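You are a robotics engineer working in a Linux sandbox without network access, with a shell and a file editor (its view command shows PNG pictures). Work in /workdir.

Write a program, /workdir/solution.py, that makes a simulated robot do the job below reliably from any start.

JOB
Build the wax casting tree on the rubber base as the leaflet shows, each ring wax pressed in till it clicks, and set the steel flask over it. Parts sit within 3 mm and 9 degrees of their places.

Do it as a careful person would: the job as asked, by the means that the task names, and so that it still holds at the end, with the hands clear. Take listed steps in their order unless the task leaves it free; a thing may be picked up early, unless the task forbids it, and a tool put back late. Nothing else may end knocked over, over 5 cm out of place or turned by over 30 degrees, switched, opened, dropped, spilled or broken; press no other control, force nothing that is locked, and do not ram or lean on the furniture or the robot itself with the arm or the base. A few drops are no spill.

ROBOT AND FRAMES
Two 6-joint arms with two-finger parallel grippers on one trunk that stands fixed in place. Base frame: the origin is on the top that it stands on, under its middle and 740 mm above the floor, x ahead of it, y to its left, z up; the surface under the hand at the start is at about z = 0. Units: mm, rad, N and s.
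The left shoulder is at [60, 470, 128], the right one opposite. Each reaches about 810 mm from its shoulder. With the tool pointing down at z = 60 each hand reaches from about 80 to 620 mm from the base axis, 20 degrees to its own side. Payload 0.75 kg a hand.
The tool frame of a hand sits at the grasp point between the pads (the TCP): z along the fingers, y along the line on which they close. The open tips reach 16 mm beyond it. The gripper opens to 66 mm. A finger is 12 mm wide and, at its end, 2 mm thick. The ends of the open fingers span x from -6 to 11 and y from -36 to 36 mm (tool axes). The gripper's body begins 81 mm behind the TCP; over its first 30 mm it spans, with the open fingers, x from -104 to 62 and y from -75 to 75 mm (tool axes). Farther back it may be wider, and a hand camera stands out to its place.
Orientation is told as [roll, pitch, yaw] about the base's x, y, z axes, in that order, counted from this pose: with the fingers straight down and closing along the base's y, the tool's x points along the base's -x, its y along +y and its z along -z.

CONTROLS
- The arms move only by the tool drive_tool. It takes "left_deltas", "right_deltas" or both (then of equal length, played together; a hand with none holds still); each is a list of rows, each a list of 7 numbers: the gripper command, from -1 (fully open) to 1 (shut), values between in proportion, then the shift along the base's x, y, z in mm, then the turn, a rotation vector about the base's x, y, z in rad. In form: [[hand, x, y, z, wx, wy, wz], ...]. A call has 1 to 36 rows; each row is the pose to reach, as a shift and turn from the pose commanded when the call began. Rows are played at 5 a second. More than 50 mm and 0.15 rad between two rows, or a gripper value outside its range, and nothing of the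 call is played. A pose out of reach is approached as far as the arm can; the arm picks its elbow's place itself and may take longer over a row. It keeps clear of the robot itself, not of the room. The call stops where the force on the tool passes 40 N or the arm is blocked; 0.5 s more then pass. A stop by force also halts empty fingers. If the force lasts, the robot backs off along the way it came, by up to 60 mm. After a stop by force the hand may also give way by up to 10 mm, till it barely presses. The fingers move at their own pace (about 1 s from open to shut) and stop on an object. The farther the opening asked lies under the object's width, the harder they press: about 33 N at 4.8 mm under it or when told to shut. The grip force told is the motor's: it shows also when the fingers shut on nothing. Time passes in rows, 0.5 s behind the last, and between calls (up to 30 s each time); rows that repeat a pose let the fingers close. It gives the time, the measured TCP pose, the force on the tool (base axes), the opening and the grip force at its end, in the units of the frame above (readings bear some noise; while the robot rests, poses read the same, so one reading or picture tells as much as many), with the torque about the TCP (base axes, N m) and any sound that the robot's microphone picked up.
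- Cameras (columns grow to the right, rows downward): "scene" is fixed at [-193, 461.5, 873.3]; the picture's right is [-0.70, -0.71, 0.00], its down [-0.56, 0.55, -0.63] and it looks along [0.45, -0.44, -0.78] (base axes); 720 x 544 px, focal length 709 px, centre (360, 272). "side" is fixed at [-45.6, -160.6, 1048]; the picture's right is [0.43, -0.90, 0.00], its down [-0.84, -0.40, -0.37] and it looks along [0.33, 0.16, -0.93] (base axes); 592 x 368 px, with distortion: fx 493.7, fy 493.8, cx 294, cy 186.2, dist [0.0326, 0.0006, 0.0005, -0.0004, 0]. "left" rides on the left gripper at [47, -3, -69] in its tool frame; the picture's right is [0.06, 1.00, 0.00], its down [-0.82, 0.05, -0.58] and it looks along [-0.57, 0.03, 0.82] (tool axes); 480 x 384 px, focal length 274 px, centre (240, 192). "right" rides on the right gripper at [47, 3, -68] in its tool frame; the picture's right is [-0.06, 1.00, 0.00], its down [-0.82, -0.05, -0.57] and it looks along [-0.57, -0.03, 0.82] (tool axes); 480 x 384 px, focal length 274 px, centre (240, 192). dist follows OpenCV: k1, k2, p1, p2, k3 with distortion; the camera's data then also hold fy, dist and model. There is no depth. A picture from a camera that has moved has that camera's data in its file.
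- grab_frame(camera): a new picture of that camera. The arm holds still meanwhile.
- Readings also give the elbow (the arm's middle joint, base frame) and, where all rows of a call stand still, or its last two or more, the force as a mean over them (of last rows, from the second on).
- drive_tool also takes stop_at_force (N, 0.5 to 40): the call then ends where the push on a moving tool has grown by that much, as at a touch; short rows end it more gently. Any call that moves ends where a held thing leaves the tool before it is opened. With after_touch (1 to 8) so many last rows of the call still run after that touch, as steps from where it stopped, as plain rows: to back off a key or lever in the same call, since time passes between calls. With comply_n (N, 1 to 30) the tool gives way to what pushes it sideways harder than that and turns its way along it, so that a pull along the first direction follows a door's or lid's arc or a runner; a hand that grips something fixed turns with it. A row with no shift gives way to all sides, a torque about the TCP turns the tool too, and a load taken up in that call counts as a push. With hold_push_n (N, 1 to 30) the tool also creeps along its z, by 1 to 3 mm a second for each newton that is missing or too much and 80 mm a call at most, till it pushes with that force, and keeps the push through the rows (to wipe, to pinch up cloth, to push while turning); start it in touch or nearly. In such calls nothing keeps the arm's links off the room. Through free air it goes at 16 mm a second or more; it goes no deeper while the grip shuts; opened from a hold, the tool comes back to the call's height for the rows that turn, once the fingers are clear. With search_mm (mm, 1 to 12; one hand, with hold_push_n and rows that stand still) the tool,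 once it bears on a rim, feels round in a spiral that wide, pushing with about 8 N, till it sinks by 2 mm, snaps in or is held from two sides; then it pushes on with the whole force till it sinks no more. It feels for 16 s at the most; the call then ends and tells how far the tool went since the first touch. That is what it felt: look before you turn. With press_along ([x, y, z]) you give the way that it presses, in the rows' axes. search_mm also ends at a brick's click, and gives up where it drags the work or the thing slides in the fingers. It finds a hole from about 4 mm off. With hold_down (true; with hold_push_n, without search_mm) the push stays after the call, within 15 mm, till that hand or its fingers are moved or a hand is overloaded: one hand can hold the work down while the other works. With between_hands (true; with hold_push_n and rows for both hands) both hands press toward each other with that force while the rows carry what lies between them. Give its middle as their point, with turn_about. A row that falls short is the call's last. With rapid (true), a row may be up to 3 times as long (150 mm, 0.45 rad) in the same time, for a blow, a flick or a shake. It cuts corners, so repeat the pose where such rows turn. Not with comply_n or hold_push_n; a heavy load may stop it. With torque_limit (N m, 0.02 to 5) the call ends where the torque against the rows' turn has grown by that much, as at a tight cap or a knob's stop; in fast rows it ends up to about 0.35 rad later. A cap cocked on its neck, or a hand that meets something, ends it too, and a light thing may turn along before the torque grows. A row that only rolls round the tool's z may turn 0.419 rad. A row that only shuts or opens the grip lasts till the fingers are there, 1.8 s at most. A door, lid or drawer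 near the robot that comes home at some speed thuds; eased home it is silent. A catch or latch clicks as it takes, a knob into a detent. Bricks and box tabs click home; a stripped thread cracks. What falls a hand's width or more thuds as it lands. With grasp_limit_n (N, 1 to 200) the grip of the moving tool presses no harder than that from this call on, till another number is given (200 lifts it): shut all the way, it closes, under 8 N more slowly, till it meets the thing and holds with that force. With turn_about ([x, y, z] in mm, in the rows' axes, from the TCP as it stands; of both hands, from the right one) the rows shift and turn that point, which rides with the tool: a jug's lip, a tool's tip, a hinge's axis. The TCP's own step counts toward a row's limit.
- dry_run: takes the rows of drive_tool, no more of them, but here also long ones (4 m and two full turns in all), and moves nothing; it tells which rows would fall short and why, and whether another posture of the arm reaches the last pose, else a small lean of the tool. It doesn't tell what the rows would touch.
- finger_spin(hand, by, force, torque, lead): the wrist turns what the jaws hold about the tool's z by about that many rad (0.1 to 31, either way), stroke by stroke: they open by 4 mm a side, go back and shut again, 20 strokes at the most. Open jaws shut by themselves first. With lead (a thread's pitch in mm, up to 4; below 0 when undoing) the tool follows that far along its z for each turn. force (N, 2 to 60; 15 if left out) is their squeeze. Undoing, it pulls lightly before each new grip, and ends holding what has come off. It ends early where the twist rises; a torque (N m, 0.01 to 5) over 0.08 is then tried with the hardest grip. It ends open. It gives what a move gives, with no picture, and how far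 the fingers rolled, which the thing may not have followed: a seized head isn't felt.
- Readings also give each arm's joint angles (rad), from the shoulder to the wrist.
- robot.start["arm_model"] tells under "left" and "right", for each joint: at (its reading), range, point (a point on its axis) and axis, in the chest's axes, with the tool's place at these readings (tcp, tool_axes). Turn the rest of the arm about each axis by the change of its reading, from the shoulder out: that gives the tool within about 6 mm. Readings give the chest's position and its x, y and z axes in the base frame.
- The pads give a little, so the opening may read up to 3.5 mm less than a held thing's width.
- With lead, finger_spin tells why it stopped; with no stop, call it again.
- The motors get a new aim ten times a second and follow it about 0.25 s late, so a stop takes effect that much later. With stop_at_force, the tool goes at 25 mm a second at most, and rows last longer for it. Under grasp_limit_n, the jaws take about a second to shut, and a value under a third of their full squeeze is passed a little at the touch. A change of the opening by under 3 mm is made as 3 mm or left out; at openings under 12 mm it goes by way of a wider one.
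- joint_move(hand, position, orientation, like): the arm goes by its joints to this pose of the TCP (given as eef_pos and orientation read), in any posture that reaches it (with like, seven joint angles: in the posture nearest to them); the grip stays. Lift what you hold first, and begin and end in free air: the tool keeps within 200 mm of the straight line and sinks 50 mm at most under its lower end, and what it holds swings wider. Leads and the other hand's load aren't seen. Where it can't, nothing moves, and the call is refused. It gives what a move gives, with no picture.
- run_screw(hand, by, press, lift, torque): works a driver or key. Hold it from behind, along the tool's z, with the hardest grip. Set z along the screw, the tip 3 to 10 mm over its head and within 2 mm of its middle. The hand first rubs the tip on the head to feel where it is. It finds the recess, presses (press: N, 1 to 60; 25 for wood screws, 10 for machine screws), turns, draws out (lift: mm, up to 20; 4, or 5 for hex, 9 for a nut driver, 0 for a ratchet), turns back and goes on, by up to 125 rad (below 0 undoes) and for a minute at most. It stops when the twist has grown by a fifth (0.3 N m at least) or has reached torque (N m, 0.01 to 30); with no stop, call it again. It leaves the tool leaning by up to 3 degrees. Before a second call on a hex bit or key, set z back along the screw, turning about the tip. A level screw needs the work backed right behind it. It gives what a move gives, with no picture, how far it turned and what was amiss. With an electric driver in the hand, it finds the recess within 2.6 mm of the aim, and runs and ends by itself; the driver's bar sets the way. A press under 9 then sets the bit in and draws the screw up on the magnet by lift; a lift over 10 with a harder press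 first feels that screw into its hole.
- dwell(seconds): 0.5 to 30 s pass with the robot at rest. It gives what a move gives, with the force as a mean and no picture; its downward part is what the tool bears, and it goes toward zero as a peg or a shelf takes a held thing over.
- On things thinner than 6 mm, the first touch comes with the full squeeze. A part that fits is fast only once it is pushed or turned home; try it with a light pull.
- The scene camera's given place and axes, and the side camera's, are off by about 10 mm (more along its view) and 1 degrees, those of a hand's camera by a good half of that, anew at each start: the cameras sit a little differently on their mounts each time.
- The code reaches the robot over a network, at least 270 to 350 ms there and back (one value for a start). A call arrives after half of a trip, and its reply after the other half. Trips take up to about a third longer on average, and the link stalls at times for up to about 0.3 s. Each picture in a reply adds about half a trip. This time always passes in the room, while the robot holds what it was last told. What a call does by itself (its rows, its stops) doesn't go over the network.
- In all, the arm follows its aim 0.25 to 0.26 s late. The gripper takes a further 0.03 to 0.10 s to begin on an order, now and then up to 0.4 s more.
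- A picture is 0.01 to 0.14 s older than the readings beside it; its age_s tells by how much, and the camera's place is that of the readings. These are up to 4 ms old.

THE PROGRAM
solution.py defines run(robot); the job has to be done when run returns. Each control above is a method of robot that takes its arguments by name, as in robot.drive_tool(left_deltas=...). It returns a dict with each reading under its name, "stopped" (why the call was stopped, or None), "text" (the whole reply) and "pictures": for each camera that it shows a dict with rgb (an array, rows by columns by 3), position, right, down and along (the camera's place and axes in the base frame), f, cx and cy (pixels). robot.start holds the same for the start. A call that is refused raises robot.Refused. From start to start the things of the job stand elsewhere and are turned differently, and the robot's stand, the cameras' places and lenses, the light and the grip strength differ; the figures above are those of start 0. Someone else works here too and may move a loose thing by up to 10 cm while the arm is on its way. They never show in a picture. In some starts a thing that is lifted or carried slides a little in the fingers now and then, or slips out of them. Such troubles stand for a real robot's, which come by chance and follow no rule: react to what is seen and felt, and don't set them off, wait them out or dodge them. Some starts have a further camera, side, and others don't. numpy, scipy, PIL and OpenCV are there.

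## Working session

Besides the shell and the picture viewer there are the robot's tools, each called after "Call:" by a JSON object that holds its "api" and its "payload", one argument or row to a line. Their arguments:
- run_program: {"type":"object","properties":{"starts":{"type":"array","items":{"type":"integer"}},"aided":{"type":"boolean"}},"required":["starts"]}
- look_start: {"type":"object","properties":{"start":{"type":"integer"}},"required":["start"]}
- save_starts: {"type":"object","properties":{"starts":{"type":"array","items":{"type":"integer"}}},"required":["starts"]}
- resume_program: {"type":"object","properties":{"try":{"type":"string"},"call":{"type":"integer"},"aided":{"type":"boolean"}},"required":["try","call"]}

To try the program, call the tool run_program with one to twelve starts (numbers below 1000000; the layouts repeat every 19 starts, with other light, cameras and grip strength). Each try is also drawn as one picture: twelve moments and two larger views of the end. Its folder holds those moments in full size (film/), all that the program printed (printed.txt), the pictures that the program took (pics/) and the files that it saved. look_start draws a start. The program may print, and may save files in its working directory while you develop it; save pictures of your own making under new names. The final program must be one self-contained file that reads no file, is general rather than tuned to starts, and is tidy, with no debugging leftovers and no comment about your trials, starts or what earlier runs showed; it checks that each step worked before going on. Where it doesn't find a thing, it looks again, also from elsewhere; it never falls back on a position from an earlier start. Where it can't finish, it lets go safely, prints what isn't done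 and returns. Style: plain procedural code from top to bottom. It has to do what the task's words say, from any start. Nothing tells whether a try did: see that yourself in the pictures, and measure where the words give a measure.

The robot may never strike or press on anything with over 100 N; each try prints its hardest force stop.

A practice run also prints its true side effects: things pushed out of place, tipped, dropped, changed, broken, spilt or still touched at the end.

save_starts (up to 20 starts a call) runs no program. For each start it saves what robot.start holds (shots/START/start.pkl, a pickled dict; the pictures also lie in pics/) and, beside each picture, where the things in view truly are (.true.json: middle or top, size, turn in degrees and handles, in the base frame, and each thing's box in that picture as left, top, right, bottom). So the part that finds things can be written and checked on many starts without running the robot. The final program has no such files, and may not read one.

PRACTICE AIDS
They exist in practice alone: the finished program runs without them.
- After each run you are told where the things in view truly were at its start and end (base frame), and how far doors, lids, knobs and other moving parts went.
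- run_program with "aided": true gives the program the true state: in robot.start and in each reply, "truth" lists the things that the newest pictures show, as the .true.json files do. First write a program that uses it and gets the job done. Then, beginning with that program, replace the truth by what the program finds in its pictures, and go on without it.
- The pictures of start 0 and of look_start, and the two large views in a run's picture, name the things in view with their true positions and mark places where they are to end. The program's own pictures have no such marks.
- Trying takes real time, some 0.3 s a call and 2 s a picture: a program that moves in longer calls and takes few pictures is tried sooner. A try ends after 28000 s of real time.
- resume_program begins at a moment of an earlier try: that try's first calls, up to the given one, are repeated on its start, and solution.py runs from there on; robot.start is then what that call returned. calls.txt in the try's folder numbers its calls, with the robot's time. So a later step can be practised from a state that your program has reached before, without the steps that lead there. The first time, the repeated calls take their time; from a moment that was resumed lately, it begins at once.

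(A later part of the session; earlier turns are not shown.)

Call:
{"api": "run_program", "payload": {
  "starts": [251,252,253,254,255,256,257,258,259,260]
}}

```text
start 251: the program ran to its end; ended at 1362 s after 671 calls; force stops 0; side effects: none; picture: runs/071_start251/film.png
truly, at the start (base frame, mm): rubber sprue base middle [305.0, 3.0, 11.0], turned 104.0 degrees; red sprue rod middle [360.0, 120.0, 42.0], turned -90.0 degrees; orange wax runner middle [360.0, 272.0, 6.0], turned -79.0 degrees; red wax spacer middle [230.0, -137.0, 17.0], turned -157.0 degrees; yellow wax runner middle [196.0, 182.0, 6.0], turned -18.0 degrees; steel casting flask middle [337.0, -243.0, 60.0], turned -87.0 degrees; blue ring wax middle [270.0, 310.0, 25.0], turned 0.0 degrees; blue ring wax middle [270.0, 270.0, 25.0], turned 0.0 degrees; blue ring wax middle [270.0, 230.0, 25.0], turned 0.0 degrees; blue ring wax middle [270.0, 190.0, 25.0], turned 0.0 degrees; green ring wax middle [414.0, -19.0, 4.0], turned 144.0 degrees; green ring wax middle [136.0, 22.0, 4.0], turned 150.0 degrees; green ring wax middle [161.0, -168.0, 4.0], turned -169.0 degrees; green ring wax middle [341.0, -378.0, 4.0], turned -9.0 degrees; purple ring wax middle [422.0, -185.0, 5.0], turned 5.0 degrees; casting leaflet middle [584.0, 66.0, 133.0], turned -88.0 degrees
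truly, at the end (base frame, mm): rubber sprue base middle [306.0, 3.0, 11.0], turned 104.0 degrees; red sprue rod middle [306.0, 3.0, 44.0], turned 103.0 degrees; orange wax runner middle [306.0, 3.0, 28.0], turned 13.0 degrees; red wax spacer middle [306.0, 3.0, 51.0], turned -40.0 degrees; yellow wax runner middle [306.0, 3.0, 74.0], turned 13.0 degrees; steel casting flask middle [305.0, 4.0, 66.0], turned -74.0 degrees; blue ring wax middle [332.0, 9.0, 43.0], turned -78.0 degrees; blue ring wax middle [279.0, -3.0, 43.0], turned 100.0 degrees; blue ring wax middle [312.0, -24.0, 43.0], turned 102.0 degrees; blue ring wax middle [300.0, 30.0, 43.0], turned -78.0 degrees; green ring wax middle [279.0, -3.0, 89.0], turned 100.0 degrees; green ring wax middle [300.0, 30.0, 89.0], turned 101.0 degrees; green ring wax middle [312.0, -24.0, 89.0], turned 103.0 degrees; green ring wax middle [333.0, 9.0, 89.0], turned 104.0 degrees; purple ring wax middle [306.0, 3.0, 93.0], turned 104.0 degrees
The tree stands in its flask.

start 252: the program ran to its end; ended at 1573 s after 804 calls; force stops 0; side effects: none; picture: runs/071_start252/film.png
truly, at the start (base frame, mm): rubber sprue base middle [332.0, 8.0, 11.0], turned -40.0 degrees; red sprue rod middle [360.0, 120.0, 42.0], turned -90.0 degrees; orange wax runner middle [387.0, 211.0, 6.0], turned -75.0 degrees; red wax spacer middle [148.0, 9.0, 17.0], turned 3.0 degrees; yellow wax runner middle [431.0, 431.0, 6.0], turned -60.0 degrees; steel casting flask middle [341.0, -219.0, 60.0], turned 92.0 degrees; blue ring wax middle [270.0, 310.0, 25.0], turned 0.0 degrees; blue ring wax middle [270.0, 270.0, 25.0], turned 0.0 degrees; blue ring wax middle [270.0, 230.0, 25.0], turned 0.0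 degrees; blue ring wax middle [270.0, 190.0, 25.0], turned 0.0 degrees; green ring wax middle [350.0, -387.0, 4.0], turned 22.0 degrees; green ring wax middle [458.0, -107.0, 4.0], turned 68.0 degrees; green ring wax middle [467.0, -221.0, 4.0], turned 59.0 degrees; green ring wax middle [527.0, -267.0, 4.0], turned 118.0 degrees; purple ring wax middle [301.0, -428.0, 5.0], turned 177.0 degrees; casting leaflet middle [604.0, 31.0, 133.0], turned -92.0 degrees
truly, at the end (base frame, mm): rubber sprue base middle [332.0, 8.0, 11.0], turned -41.0 degrees; red sprue rod middle [331.0, 8.0, 44.0], turned -41.0 degrees; orange wax runner middle [331.0, 8.0, 28.0], turned 49.0 degrees; red wax spacer middle [331.0, 7.0, 51.0], turned 56.0 degrees; yellow wax runner middle [332.0, 8.0, 74.0], turned 139.0 degrees; steel casting flask middle [332.0, 8.0, 66.0], turned 81.0 degrees; blue ring wax middle [311.0, 26.0, 43.0], turned 52.0 degrees; blue ring wax middle [314.0, -13.0, 43.0], turned -130.0 degrees; blue ring wax middle [352.0, -10.0, 43.0], turned -129.0 degrees; blue ring wax middle [349.0, 29.0, 43.0], turned -129.0 degrees; green ring wax middle [311.0, 26.0, 89.0], turned -132.0 degrees; green ring wax middle [314.0, -13.0, 89.0], turned -130.0 degrees; green ring wax middle [349.0, 29.0, 89.0], turned -129.0 degrees; green ring wax middle [352.0, -10.0, 89.0], turned -132.0 degrees; purple ring wax middle [331.0, 8.0, 93.0], turned 50.0 degrees
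Setback: a green ring did not click.
The tree stands in its flask.

start 253: the program ran to its end; ended at 1345 s after 689 calls; force stops 0; side effects: none; picture: runs/071_start253/film.png
truly, at the start (base frame, mm): rubber sprue base middle [291.0, -3.0, 11.0], turned 3.0 degrees; red sprue rod middle [360.0, 120.0, 42.0], turned -90.0 degrees; orange wax runner middle [440.0, 200.0, 6.0], turned 83.0 degrees; red wax spacer middle [484.0, 13.0, 17.0], turned 120.0 degrees; yellow wax runner middle [361.0, 377.0, 6.0], turned 97.0 degrees; steel casting flask middle [382.0, -181.0, 60.0], turned 16.0 degrees; blue ring wax middle [270.0, 310.0, 25.0], turned 0.0 degrees; blue ring wax middle [270.0, 270.0, 25.0], turned 0.0 degrees; blue ring wax middle [270.0, 230.0, 25.0], turned 0.0 degrees; blue ring wax middle [270.0, 190.0, 25.0], turned 0.0 degrees; green ring wax middle [344.0, -296.0, 4.0], turned -146.0 degrees; green ring wax middle [134.0, -140.0, 4.0], turned 102.0 degrees; green ring wax middle [239.0, -418.0, 4.0], turned -171.0 degrees; green ring wax middle [466.0, -250.0, 4.0], turned 11.0 degrees; purple ring wax middle [173.0, -282.0, 5.0], turned 33.0 degrees; casting leaflet middle [623.0, 72.0, 133.0], turned -89.0 degrees
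truly, at the end (base frame, mm): rubber sprue base middle [292.0, -4.0, 11.0], turned 3.0 degrees; red sprue rod middle [292.0, -4.0, 44.0], turned -89.0 degrees; orange wax runner middle [292.0, -4.0, 28.0], turned -88.0 degrees; red wax spacer middle [292.0, -4.0, 51.0], turned -170.0 degrees; yellow wax runner middle [293.0, -3.0, 74.0], turned 1.0 degrees; steel casting flask middle [292.0, -3.0, 66.0], turned 19.0 degrees; blue ring wax middle [265.0, -4.0, 43.0], turned 93.0 degrees; blue ring wax middle [293.0, -31.0, 43.0], turned 93.0 degrees; blue ring wax middle [291.0, 24.0, 43.0], turned -87.0 degrees; blue ring wax middle [320.0, -3.0, 43.0], turned -88.0 degrees; green ring wax middle [265.0, -4.0, 89.0], turned 92.0 degrees; green ring wax middle [293.0, -31.0, 89.0], turned 93.0 degrees; green ring wax middle [292.0, 24.0, 89.0], turned 92.0 degrees; green ring wax middle [320.0, -3.0, 89.0], turned 93.0 degrees; purple ring wax middle [292.0, -3.0, 93.0], turned -86.0 degrees
Setback: the green ring does not show where it was.
The tree stands in its flask.

start 254: the program ran to its end; ended at 1567 s after 791 calls; force stops 0; side effects: none; picture: runs/071_start254/film.png
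truly, at the start (base frame, mm): rubber sprue base middle [288.0, 36.0, 11.0], turned 93.0 degrees; red sprue rod middle [360.0, 120.0, 42.0], turned -90.0 degrees; orange wax runner middle [347.0, 263.0, 6.0], turned -83.0 degrees; red wax spacer middle [364.0, -229.0, 17.0], turned 88.0 degrees; yellow wax runner middle [344.0, 358.0, 6.0], turned 106.0 degrees; steel casting flask middle [417.0, -138.0, 60.0], turned -56.0 degrees; blue ring wax middle [270.0, 310.0, 25.0], turned 0.0 degrees; blue ring wax middle [270.0, 270.0, 25.0], turned 0.0 degrees; blue ring wax middle [270.0, 230.0, 25.0], turned 0.0 degrees; blue ring wax middle [270.0, 190.0, 25.0], turned 0.0 degrees; green ring wax middle [411.0, -358.0, 4.0], turned -42.0 degrees; green ring wax middle [188.0, -21.0, 4.0], turned -5.0 degrees; green ring wax middle [437.0, -290.0, 4.0], turned -4.0 degrees; green ring wax middle [242.0, -420.0, 4.0], turned 19.0 degrees; purple ring wax middle [309.0, -141.0, 5.0], turned -160.0 degrees; casting leaflet middle [601.0, -13.0, 133.0], turned -89.0 degrees
truly, at the end (base frame, mm): rubber sprue base middle [288.0, 36.0, 11.0], turned 93.0 degrees; orange wax runner middle [288.0, 36.0, 28.0], turned 94.0 degrees; red wax spacer middle [287.0, 36.0, 51.0], turned -144.0 degrees; yellow wax runner middle [288.0, 35.0, 74.0], turned -178.0 degrees; steel casting flask middle [288.0, 36.0, 66.0], turned 7.0 degrees; blue ring wax middle [315.0, 37.0, 43.0], turned -87.0 degrees; blue ring wax middle [260.0, 34.0, 43.0], turned 93.0 degrees; blue ring wax middle [286.0, 63.0, 43.0], turned -89.0 degrees; green ring wax middle [288.0, 8.0, 89.0], turned 90.0 degrees; green ring wax middle [260.0, 35.0, 89.0], turned 89.0 degrees; green ring wax middle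 [315.0, 36.0, 89.0], turned 94.0 degrees; green ring wax middle [287.0, 63.0, 89.0], turned 95.0 degrees; purple ring wax middle [288.0, 36.0, 93.0], turned -89.0 degrees
Setback: the fingers have no room around the purple ring.
The tree stands in its flask.

start 255: the program ran to its end; ended at 1503 s after 717 calls; force stops 0; side effects: none; picture: runs/071_start255/film.png
truly, at the start (base frame, mm): rubber sprue base middle [144.0, -42.0, 11.0], turned 70.0 degrees; red sprue rod middle [260.0, 120.0, 42.0], turned -90.0 degrees; orange wax runner middle [118.0, 102.0, 6.0], turned 103.0 degrees; red wax spacer middle [237.0, -233.0, 17.0], turned 73.0 degrees; yellow wax runner middle [458.0, 329.0, 6.0], turned 65.0 degrees; steel casting flask middle [284.0, -135.0, 60.0], turned -71.0 degrees; blue ring wax middle [170.0, 310.0, 25.0], turned 0.0 degrees; blue ring wax middle [170.0, 270.0, 25.0], turned 0.0 degrees; blue ring wax middle [170.0, 230.0, 25.0], turned 0.0 degrees; blue ring wax middle [170.0, 190.0, 25.0], turned 0.0 degrees; green ring wax middle [43.0, -216.0, 4.0], turned -161.0 degrees; green ring wax middle [264.0, -6.0, 4.0], turned 29.0 degrees; green ring wax middle [228.0, 73.0, 4.0], turned 108.0 degrees; green ring wax middle [244.0, -341.0, 4.0], turned 14.0 degrees; purple ring wax middle [278.0, 160.0, 5.0], turned 102.0 degrees; casting leaflet middle [481.0, -91.0, 133.0], turned -90.0 degrees
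truly, at the end (base frame, mm): rubber sprue base middle [145.0, -42.0, 11.0], turned 70.0 degrees; red sprue rod middle [145.0, -42.0, 44.0], turned -110.0 degrees; orange wax runner middle [145.0, -42.0, 28.0], turned 70.0 degrees; red wax spacer middle [145.0, -41.0, 51.0], turned 74.0 degrees; yellow wax runner middle [145.0, -42.0, 74.0], turned -19.0 degrees; steel casting flask middle [144.0, -42.0, 66.0], turned -151.0 degrees; blue ring wax middle [154.0, -16.0, 43.0], turned 158.0 degrees; blue ring wax middle [171.0, -51.0, 43.0], turned -21.0 degrees; blue ring wax middle [119.0, -32.0, 43.0], turned 162.0 degrees; blue ring wax middle [135.0, -68.0, 43.0], turned -20.0 degrees; green ring wax middle [136.0, -68.0, 89.0], turned -19.0 degrees; green ring wax middle [171.0, -51.0, 89.0], turned -16.0 degrees; green ring wax middle [119.0, -33.0, 89.0], turned -20.0 degrees; green ring wax middle [154.0, -16.0, 89.0], turned -21.0 degrees; purple ring wax middle [145.0, -42.0, 93.0], turned -18.0 degrees; casting leaflet middle [481.0, -91.0, 133.0], turned -90.0 degrees
The tree stands in its flask.

start 256: the program ran to its end; ended at 1357 s after 698 calls; force stops 0; side effects: none; picture: runs/071_start256/film.png
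truly, at the start (base frame, mm): rubber sprue base middle [213.0, 15.0, 11.0], turned -101.0 degrees; red sprue rod middle [360.0, 120.0, 42.0], turned -90.0 degrees; orange wax runner middle [429.0, 319.0, 6.0], turned -30.0 degrees; red wax spacer middle [371.0, -36.0, 17.0], turned 87.0 degrees; yellow wax runner middle [173.0, 368.0, 6.0], turned -79.0 degrees; steel casting flask middle [331.0, -206.0, 60.0], turned -77.0 degrees; blue ring wax middle [270.0, 310.0, 25.0], turned 0.0 degrees; blue ring wax middle [270.0, 270.0, 25.0], turned 0.0 degrees; blue ring wax middle [270.0, 230.0, 25.0], turned 0.0 degrees; blue ring wax middle [270.0, 190.0, 25.0], turned 0.0 degrees; green ring wax middle [265.0, -83.0, 4.0], turned -62.0 degrees; green ring wax middle [207.0, -271.0, 4.0], turned 158.0 degrees; green ring wax middle [311.0, -411.0, 4.0], turned -66.0 degrees; green ring wax middle [102.0, -323.0, 4.0], turned 106.0 degrees; purple ring wax middle [402.0, -309.0, 5.0], turned 169.0 degrees; casting leaflet middle [608.0, -51.0, 133.0], turned -95.0 degrees
truly, at the end (base frame, mm): rubber sprue base middle [213.0, 16.0, 11.0], turned -101.0 degrees; red sprue rod middle [213.0, 16.0, 44.0], turned 79.0 degrees; orange wax runner middle [213.0, 16.0, 28.0], turned -11.0 degrees; red wax spacer middle [213.0, 16.0, 51.0], turned 83.0 degrees; yellow wax runner middle [213.0, 16.0, 74.0], turned -11.0 degrees; steel casting flask middle [213.0, 15.0, 66.0], turned -58.0 degrees; blue ring wax middle [186.0, 21.0, 43.0], turned 81.0 degrees; blue ring wax middle [240.0, 10.0, 43.0], turned -102.0 degrees; blue ring wax middle [207.0, -11.0, 43.0], turned 78.0 degrees; blue ring wax middle [218.0, 43.0, 43.0], turned -100.0 degrees; green ring wax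 middle [186.0, 21.0, 89.0], turned -99.0 degrees; green ring wax middle [207.0, -11.0, 89.0], turned -99.0 degrees; green ring wax middle [240.0, 10.0, 89.0], turned -100.0 degrees; green ring wax middle [218.0, 43.0, 89.0], turned -98.0 degrees; purple ring wax middle [213.0, 16.0, 93.0], turned -101.0 degrees
Setback: the green ring does not show where it was.
The tree stands in its flask.

start 257: the program ran to its end; ended at 1431 s after 747 calls; force stops 0; side effects: none; picture: runs/071_start257/film.png
truly, at the start (base frame, mm): rubber sprue base middle [260.0, 67.0, 11.0], turned 78.0 degrees; red sprue rod middle [360.0, 120.0, 42.0], turned -90.0 degrees; orange wax runner middle [392.0, 13.0, 6.0], turned 100.0 degrees; red wax spacer middle [271.0, -460.0, 17.0], turned -15.0 degrees; yellow wax runner middle [405.0, 218.0, 6.0], turned 20.0 degrees; steel casting flask middle [377.0, -188.0, 60.0], turned -143.0 degrees; blue ring wax middle [270.0, 310.0, 25.0], turned 0.0 degrees; blue ring wax middle [270.0, 270.0, 25.0], turned 0.0 degrees; blue ring wax middle [270.0, 230.0, 25.0], turned 0.0 degrees; blue ring wax middle [270.0, 190.0, 25.0], turned 0.0 degrees; green ring wax middle [232.0, -75.0, 4.0], turned 132.0 degrees; green ring wax middle [161.0, -271.0, 4.0], turned -105.0 degrees; green ring wax middle [442.0, -313.0, 4.0], turned 132.0 degrees; green ring wax middle [171.0, -132.0, 4.0], turned 123.0 degrees; purple ring wax middle [393.0, -79.0, 5.0], turned 127.0 degrees; casting leaflet middle [576.0, 82.0, 133.0], turned -91.0 degrees
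truly, at the end (base frame, mm): rubber sprue base middle [261.0, 66.0, 11.0], turned 77.0 degrees; red sprue rod middle [262.0, 66.0, 44.0], turned -103.0 degrees; orange wax runner middle [261.0, 66.0, 28.0], turned 77.0 degrees; red wax spacer middle [262.0, 65.0, 51.0], turned -88.0 degrees; yellow wax runner middle [262.0, 65.0, 74.0], turned 77.0 degrees; steel casting flask middle [262.0, 66.0, 66.0], turned -158.0 degrees; blue ring wax middle [288.0, 60.0, 43.0], turned -103.0 degrees; blue ring wax middle [235.0, 72.0, 43.0], turned 76.0 degrees; blue ring wax middle [267.0, 92.0, 43.0], turned -99.0 degrees; blue ring wax middle [255.0, 39.0, 43.0], turned 77.0 degrees; green ring wax middle [268.0, 92.0, 89.0], turned 79.0 degrees; green ring wax middle [289.0, 59.0, 89.0], turned 79.0 degrees; green ring wax middle [235.0, 71.0, 89.0], turned 77.0 degrees; green ring wax middle [256.0, 38.0, 89.0], turned 77.0 degrees; purple ring wax middle [262.0, 65.0, 93.0], turned 79.0 degrees
Setback: the green ring does not show where it was.
The tree stands in its flask.

start 258: the program ran to its end; ended at 1633 s after 814 calls; force stops 0; side effects: none; picture: runs/071_start258/film.png
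truly, at the start (base frame, mm): rubber sprue base middle [307.0, 3.0, 11.0], turned -108.0 degrees; red sprue rod middle [260.0, 120.0, 42.0], turned -90.0 degrees; orange wax runner middle [350.0, 119.0, 6.0], turned 89.0 degrees; red wax spacer middle [314.0, -196.0, 17.0], turned 164.0 degrees; yellow wax runner middle [240.0, 248.0, 6.0], turned -25.0 degrees; steel casting flask middle [73.0, -257.0, 60.0], turned 34.0 degrees; blue ring wax middle [170.0, 310.0, 25.0], turned 0.0 degrees; blue ring wax middle [170.0, 270.0, 25.0], turned 0.0 degrees; blue ring wax middle [170.0, 230.0, 25.0], turned 0.0 degrees; blue ring wax middle [170.0, 190.0, 25.0], turned 0.0 degrees; green ring wax middle [259.0, -269.0, 4.0], turned -165.0 degrees; green ring wax middle [209.0, -261.0, 4.0], turned 151.0 degrees; green ring wax middle [122.0, 27.0, 4.0], turned 128.0 degrees; green ring wax middle [204.0, 7.0, 4.0], turned 64.0 degrees; purple ring wax middle [187.0, -391.0, 5.0], turned -63.0 degrees; casting leaflet middle [511.0, -56.0, 133.0], turned -87.0 degrees
truly, at the end (base frame, mm): rubber sprue base middle [309.0, 1.0, 11.0], turned -108.0 degrees; red sprue rod middle [309.0, 1.0, 44.0], turned 162.0 degrees; orange wax runner middle [309.0, 1.0, 28.0], turned -108.0 degrees; red wax spacer middle [309.0, 1.0, 51.0], turned -77.0 degrees; yellow wax runner middle [309.0, 1.0, 74.0], turned -18.0 degrees; steel casting flask middle [308.0, 1.0, 66.0], turned -104.0 degrees; blue ring wax middle [283.0, 10.0, 43.0], turned -109.0 degrees; blue ring wax middle [300.0, -25.0, 43.0], turned -111.0 degrees; blue ring wax middle [318.0, 27.0, 43.0], turned -108.0 degrees; blue ring wax middle [335.0, -8.0, 43.0], turned -109.0 degrees; green ring wax middle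 [301.0, -25.0, 89.0], turned 70.0 degrees; green ring wax middle [283.0, 9.0, 89.0], turned 70.0 degrees; green ring wax middle [336.0, -7.0, 89.0], turned 75.0 degrees; green ring wax middle [318.0, 27.0, 89.0], turned 72.0 degrees; purple ring wax middle [309.0, 1.0, 93.0], turned -111.0 degrees
The tree stands in its flask.

start 259: the program ran to its end; ended at 1493 s after 721 calls; force stops 0; side effects: none; picture: runs/071_start259/film.png
truly, at the start (base frame, mm): rubber sprue base middle [316.0, -34.0, 11.0], turned 159.0 degrees; red sprue rod middle [360.0, 120.0, 42.0], turned -90.0 degrees; orange wax runner middle [202.0, 185.0, 6.0], turned -84.0 degrees; red wax spacer middle [209.0, -114.0, 17.0], turned -157.0 degrees; yellow wax runner middle [444.0, 362.0, 6.0], turned 11.0 degrees; steel casting flask middle [382.0, -317.0, 60.0], turned -3.0 degrees; blue ring wax middle [270.0, 310.0, 25.0], turned 0.0 degrees; blue ring wax middle [270.0, 270.0, 25.0], turned 0.0 degrees; blue ring wax middle [270.0, 230.0, 25.0], turned 0.0 degrees; blue ring wax middle [270.0, 190.0, 25.0], turned 0.0 degrees; green ring wax middle [373.0, -140.0, 4.0], turned -7.0 degrees; green ring wax middle [325.0, 70.0, 4.0], turned 57.0 degrees; green ring wax middle [308.0, -412.0, 4.0], turned -65.0 degrees; green ring wax middle [165.0, -238.0, 4.0], turned 99.0 degrees; purple ring wax middle [237.0, -419.0, 5.0], turned -44.0 degrees; casting leaflet middle [537.0, 38.0, 133.0], turned -89.0 degrees
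truly, at the end (base frame, mm): rubber sprue base middle [316.0, -34.0, 11.0], turned 159.0 degrees; red sprue rod middle [316.0, -34.0, 44.0], turned 160.0 degrees; orange wax runner middle [316.0, -33.0, 28.0], turned 161.0 degrees; red wax spacer middle [315.0, -34.0, 51.0], turned 48.0 degrees; yellow wax runner middle [316.0, -33.0, 74.0], turned 71.0 degrees; steel casting flask middle [316.0, -34.0, 66.0], turned 6.0 degrees; blue ring wax middle [290.0, -24.0, 43.0], turned 71.0 degrees; blue ring wax middle [307.0, -59.0, 43.0], turned 72.0 degrees; blue ring wax middle [325.0, -8.0, 43.0], turned -110.0 degrees; blue ring wax middle [342.0, -43.0, 43.0], turned -109.0 degrees; green ring wax middle [307.0, -59.0, 89.0], turned 70.0 degrees; green ring wax middle [325.0, -7.0, 89.0], turned 72.0 degrees; green ring wax middle [290.0, -24.0, 89.0], turned 74.0 degrees; green ring wax middle [342.0, -43.0, 89.0], turned 67.0 degrees; purple ring wax middle [316.0, -34.0, 93.0], turned 69.0 degrees
The tree stands in its flask.

start 260: the program ran to its end; ended at 1323 s after 694 calls; force stops 0; side effects: none; picture: runs/071_start260/film.png
truly, at the start (base frame, mm): rubber sprue base middle [242.0, 31.0, 11.0], turned -56.0 degrees; red sprue rod middle [360.0, 120.0, 42.0], turned -90.0 degrees; orange wax runner middle [384.0, -35.0, 6.0], turned -78.0 degrees; red wax spacer middle [300.0, -205.0, 17.0], turned -32.0 degrees; yellow wax runner middle [309.0, 419.0, 6.0], turned 75.0 degrees; steel casting flask middle [223.0, -437.0, 60.0], turned 34.0 degrees; blue ring wax middle [270.0, 310.0, 25.0], turned 0.0 degrees; blue ring wax middle [270.0, 270.0, 25.0], turned 0.0 degrees; blue ring wax middle [270.0, 230.0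, 25.0], turned 0.0 degrees; blue ring wax middle [270.0, 190.0, 25.0], turned 0.0 degrees; green ring wax middle [354.0, -223.0, 4.0], turned -59.0 degrees; green ring wax middle [133.0, -82.0, 4.0], turned -122.0 degrees; green ring wax middle [460.0, -226.0, 4.0], turned 109.0 degrees; green ring wax middle [441.0, -142.0, 4.0], turned -22.0 degrees; purple ring wax middle [217.0, -228.0, 5.0], turned -28.0 degrees; casting leaflet middle [605.0, -30.0, 133.0], turned -89.0 degrees
truly, at the end (base frame, mm): rubber sprue base middle [243.0, 30.0, 11.0], turned -56.0 degrees; red sprue rod middle [243.0, 30.0, 44.0], turned -55.0 degrees; orange wax runner middle [243.0, 30.0, 28.0], turned -55.0 degrees; red wax spacer middle [243.0, 30.0, 51.0], turned 180.0 degrees; yellow wax runner middle [243.0, 30.0, 74.0], turned -55.0 degrees; steel casting flask middle [243.0, 31.0, 66.0], turned -83.0 degrees; blue ring wax middle [227.0, 52.0, 43.0], turned 34.0 degrees; blue ring wax middle [258.0, 7.0, 43.0], turned 36.0 degrees; blue ring wax middle [220.0, 14.0, 43.0], turned 36.0 degrees; blue ring wax middle [265.0, 45.0, 43.0], turned -146.0 degrees; green ring wax middle [258.0, 7.0, 89.0], turned -146.0 degrees; green ring wax middle [265.0, 45.0, 89.0], turned -147.0 degrees; green ring wax middle [220.0, 14.0, 89.0], turned -145.0 degrees; green ring wax middle [227.0, 52.0, 89.0], turned -146.0 degrees; purple ring wax middle [243.0, 30.0, 93.0], turned 35.0 degrees
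Setback: a purple ring did not click.
The tree stands in its flask.
```

```bash
cd /workdir
cat last.py; cat t70.py; ls runs/071_start254/pics | tail -30
```

```text
import sys,glob,cv2,numpy as np
fs=sorted(glob.glob(f'runs/{sys.argv[1]}/pics/*.png'),key=lambda f:int(f.split('/')[-1].split('_')[0]))
idx=[int(a) for a in sys.argv[2:]]
ims=[cv2.imread(fs[i]) for i in idx]
cv2.imwrite('pics/m.png',np.hstack(ims));print([fs[i] for i in idx])
import sys,glob,cv2,numpy as np
fs=sorted(glob.glob(f'runs/{sys.argv[1]}/pics/*.png'),key=lambda f:int(f.split('/')[-1].split('_')[0]))
ims=[cv2.resize(cv2.imread(fs[int(i)])[:220,130:350],None,fx=2.4,fy=2.4,interpolation=cv2.INTER_CUBIC) for i in sys.argv[2:]]
cv2.imwrite('pics/m.png',np.hstack(ims))
801_left.json
801_left.png
804_left.json
804_left.png
806_left.json
806_left.png
809_left.json
809_left.png
813_right.json
813_right.png
815_right.json
815_right.png
817_right.json
817_right.png
821_right.json
821_right.png
823_right.json
823_right.png
827_right.json
827_right.png
831_right.json
831_right.png
833_right.json
833_right.png
836_right.json
836_right.png
842_right.json
842_right.png
848_right.json
848_right.png
```

View /workdir/runs/071_start254/film.png

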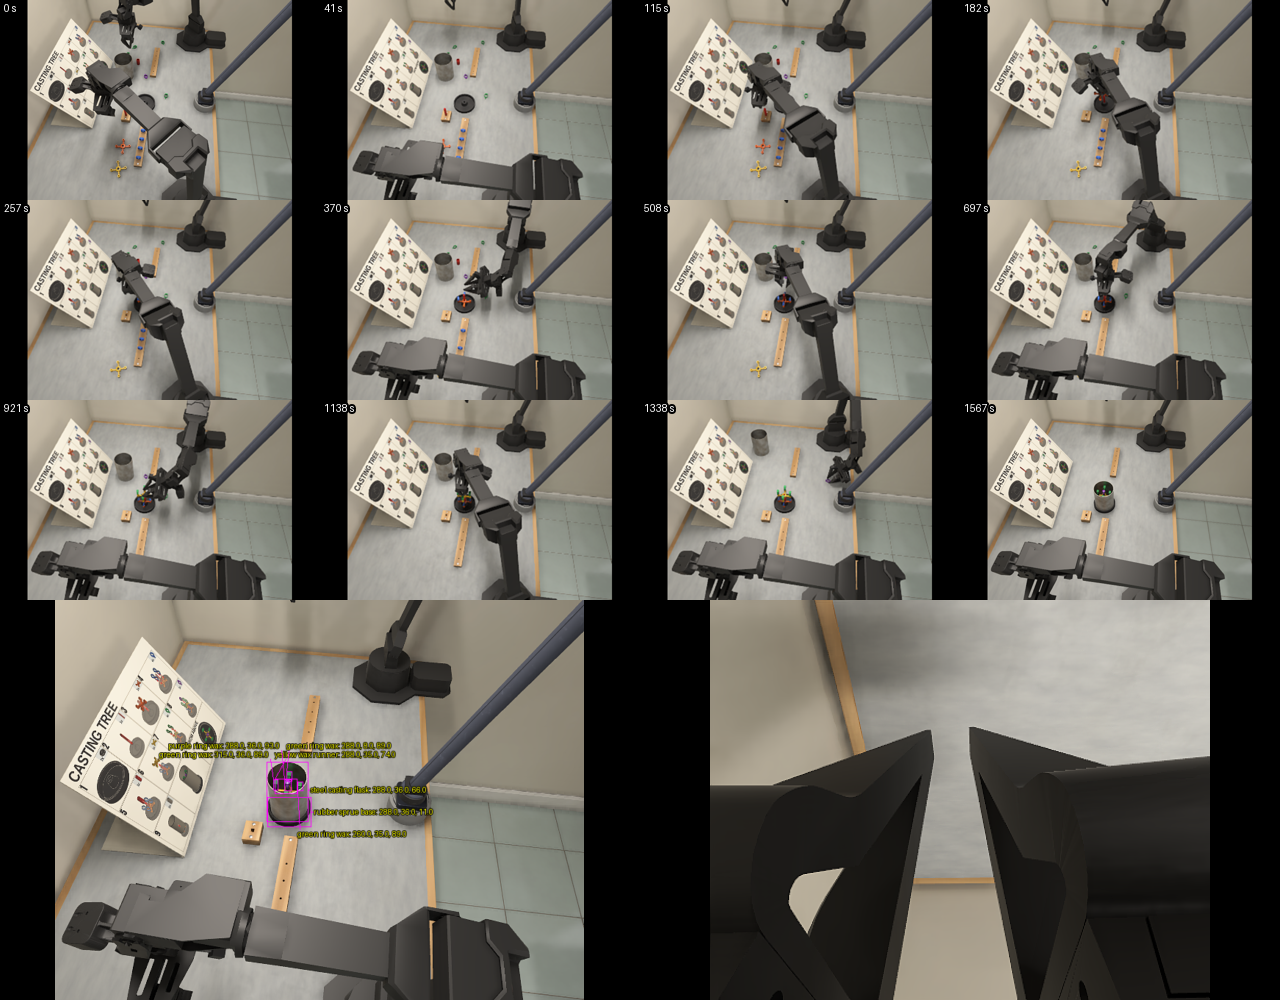

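```bash
cd /workdir && ./py t70.py 071_start254 -15 -14 -13 -12
```

```text
(no output)
```

View /workdir/pics/m.png

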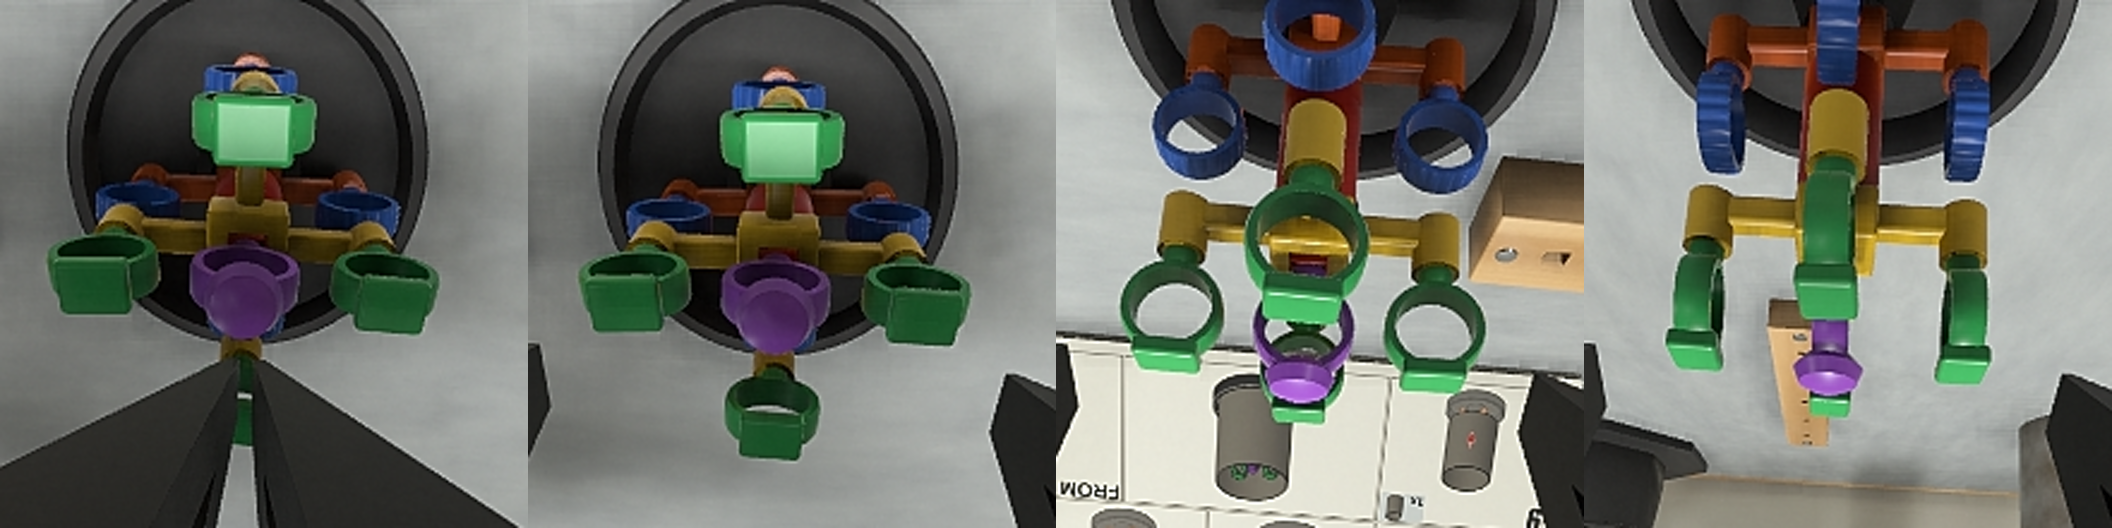

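```bash
cd /workdir
cmp solution.py final_071.py && echo same
```

```text
same
```

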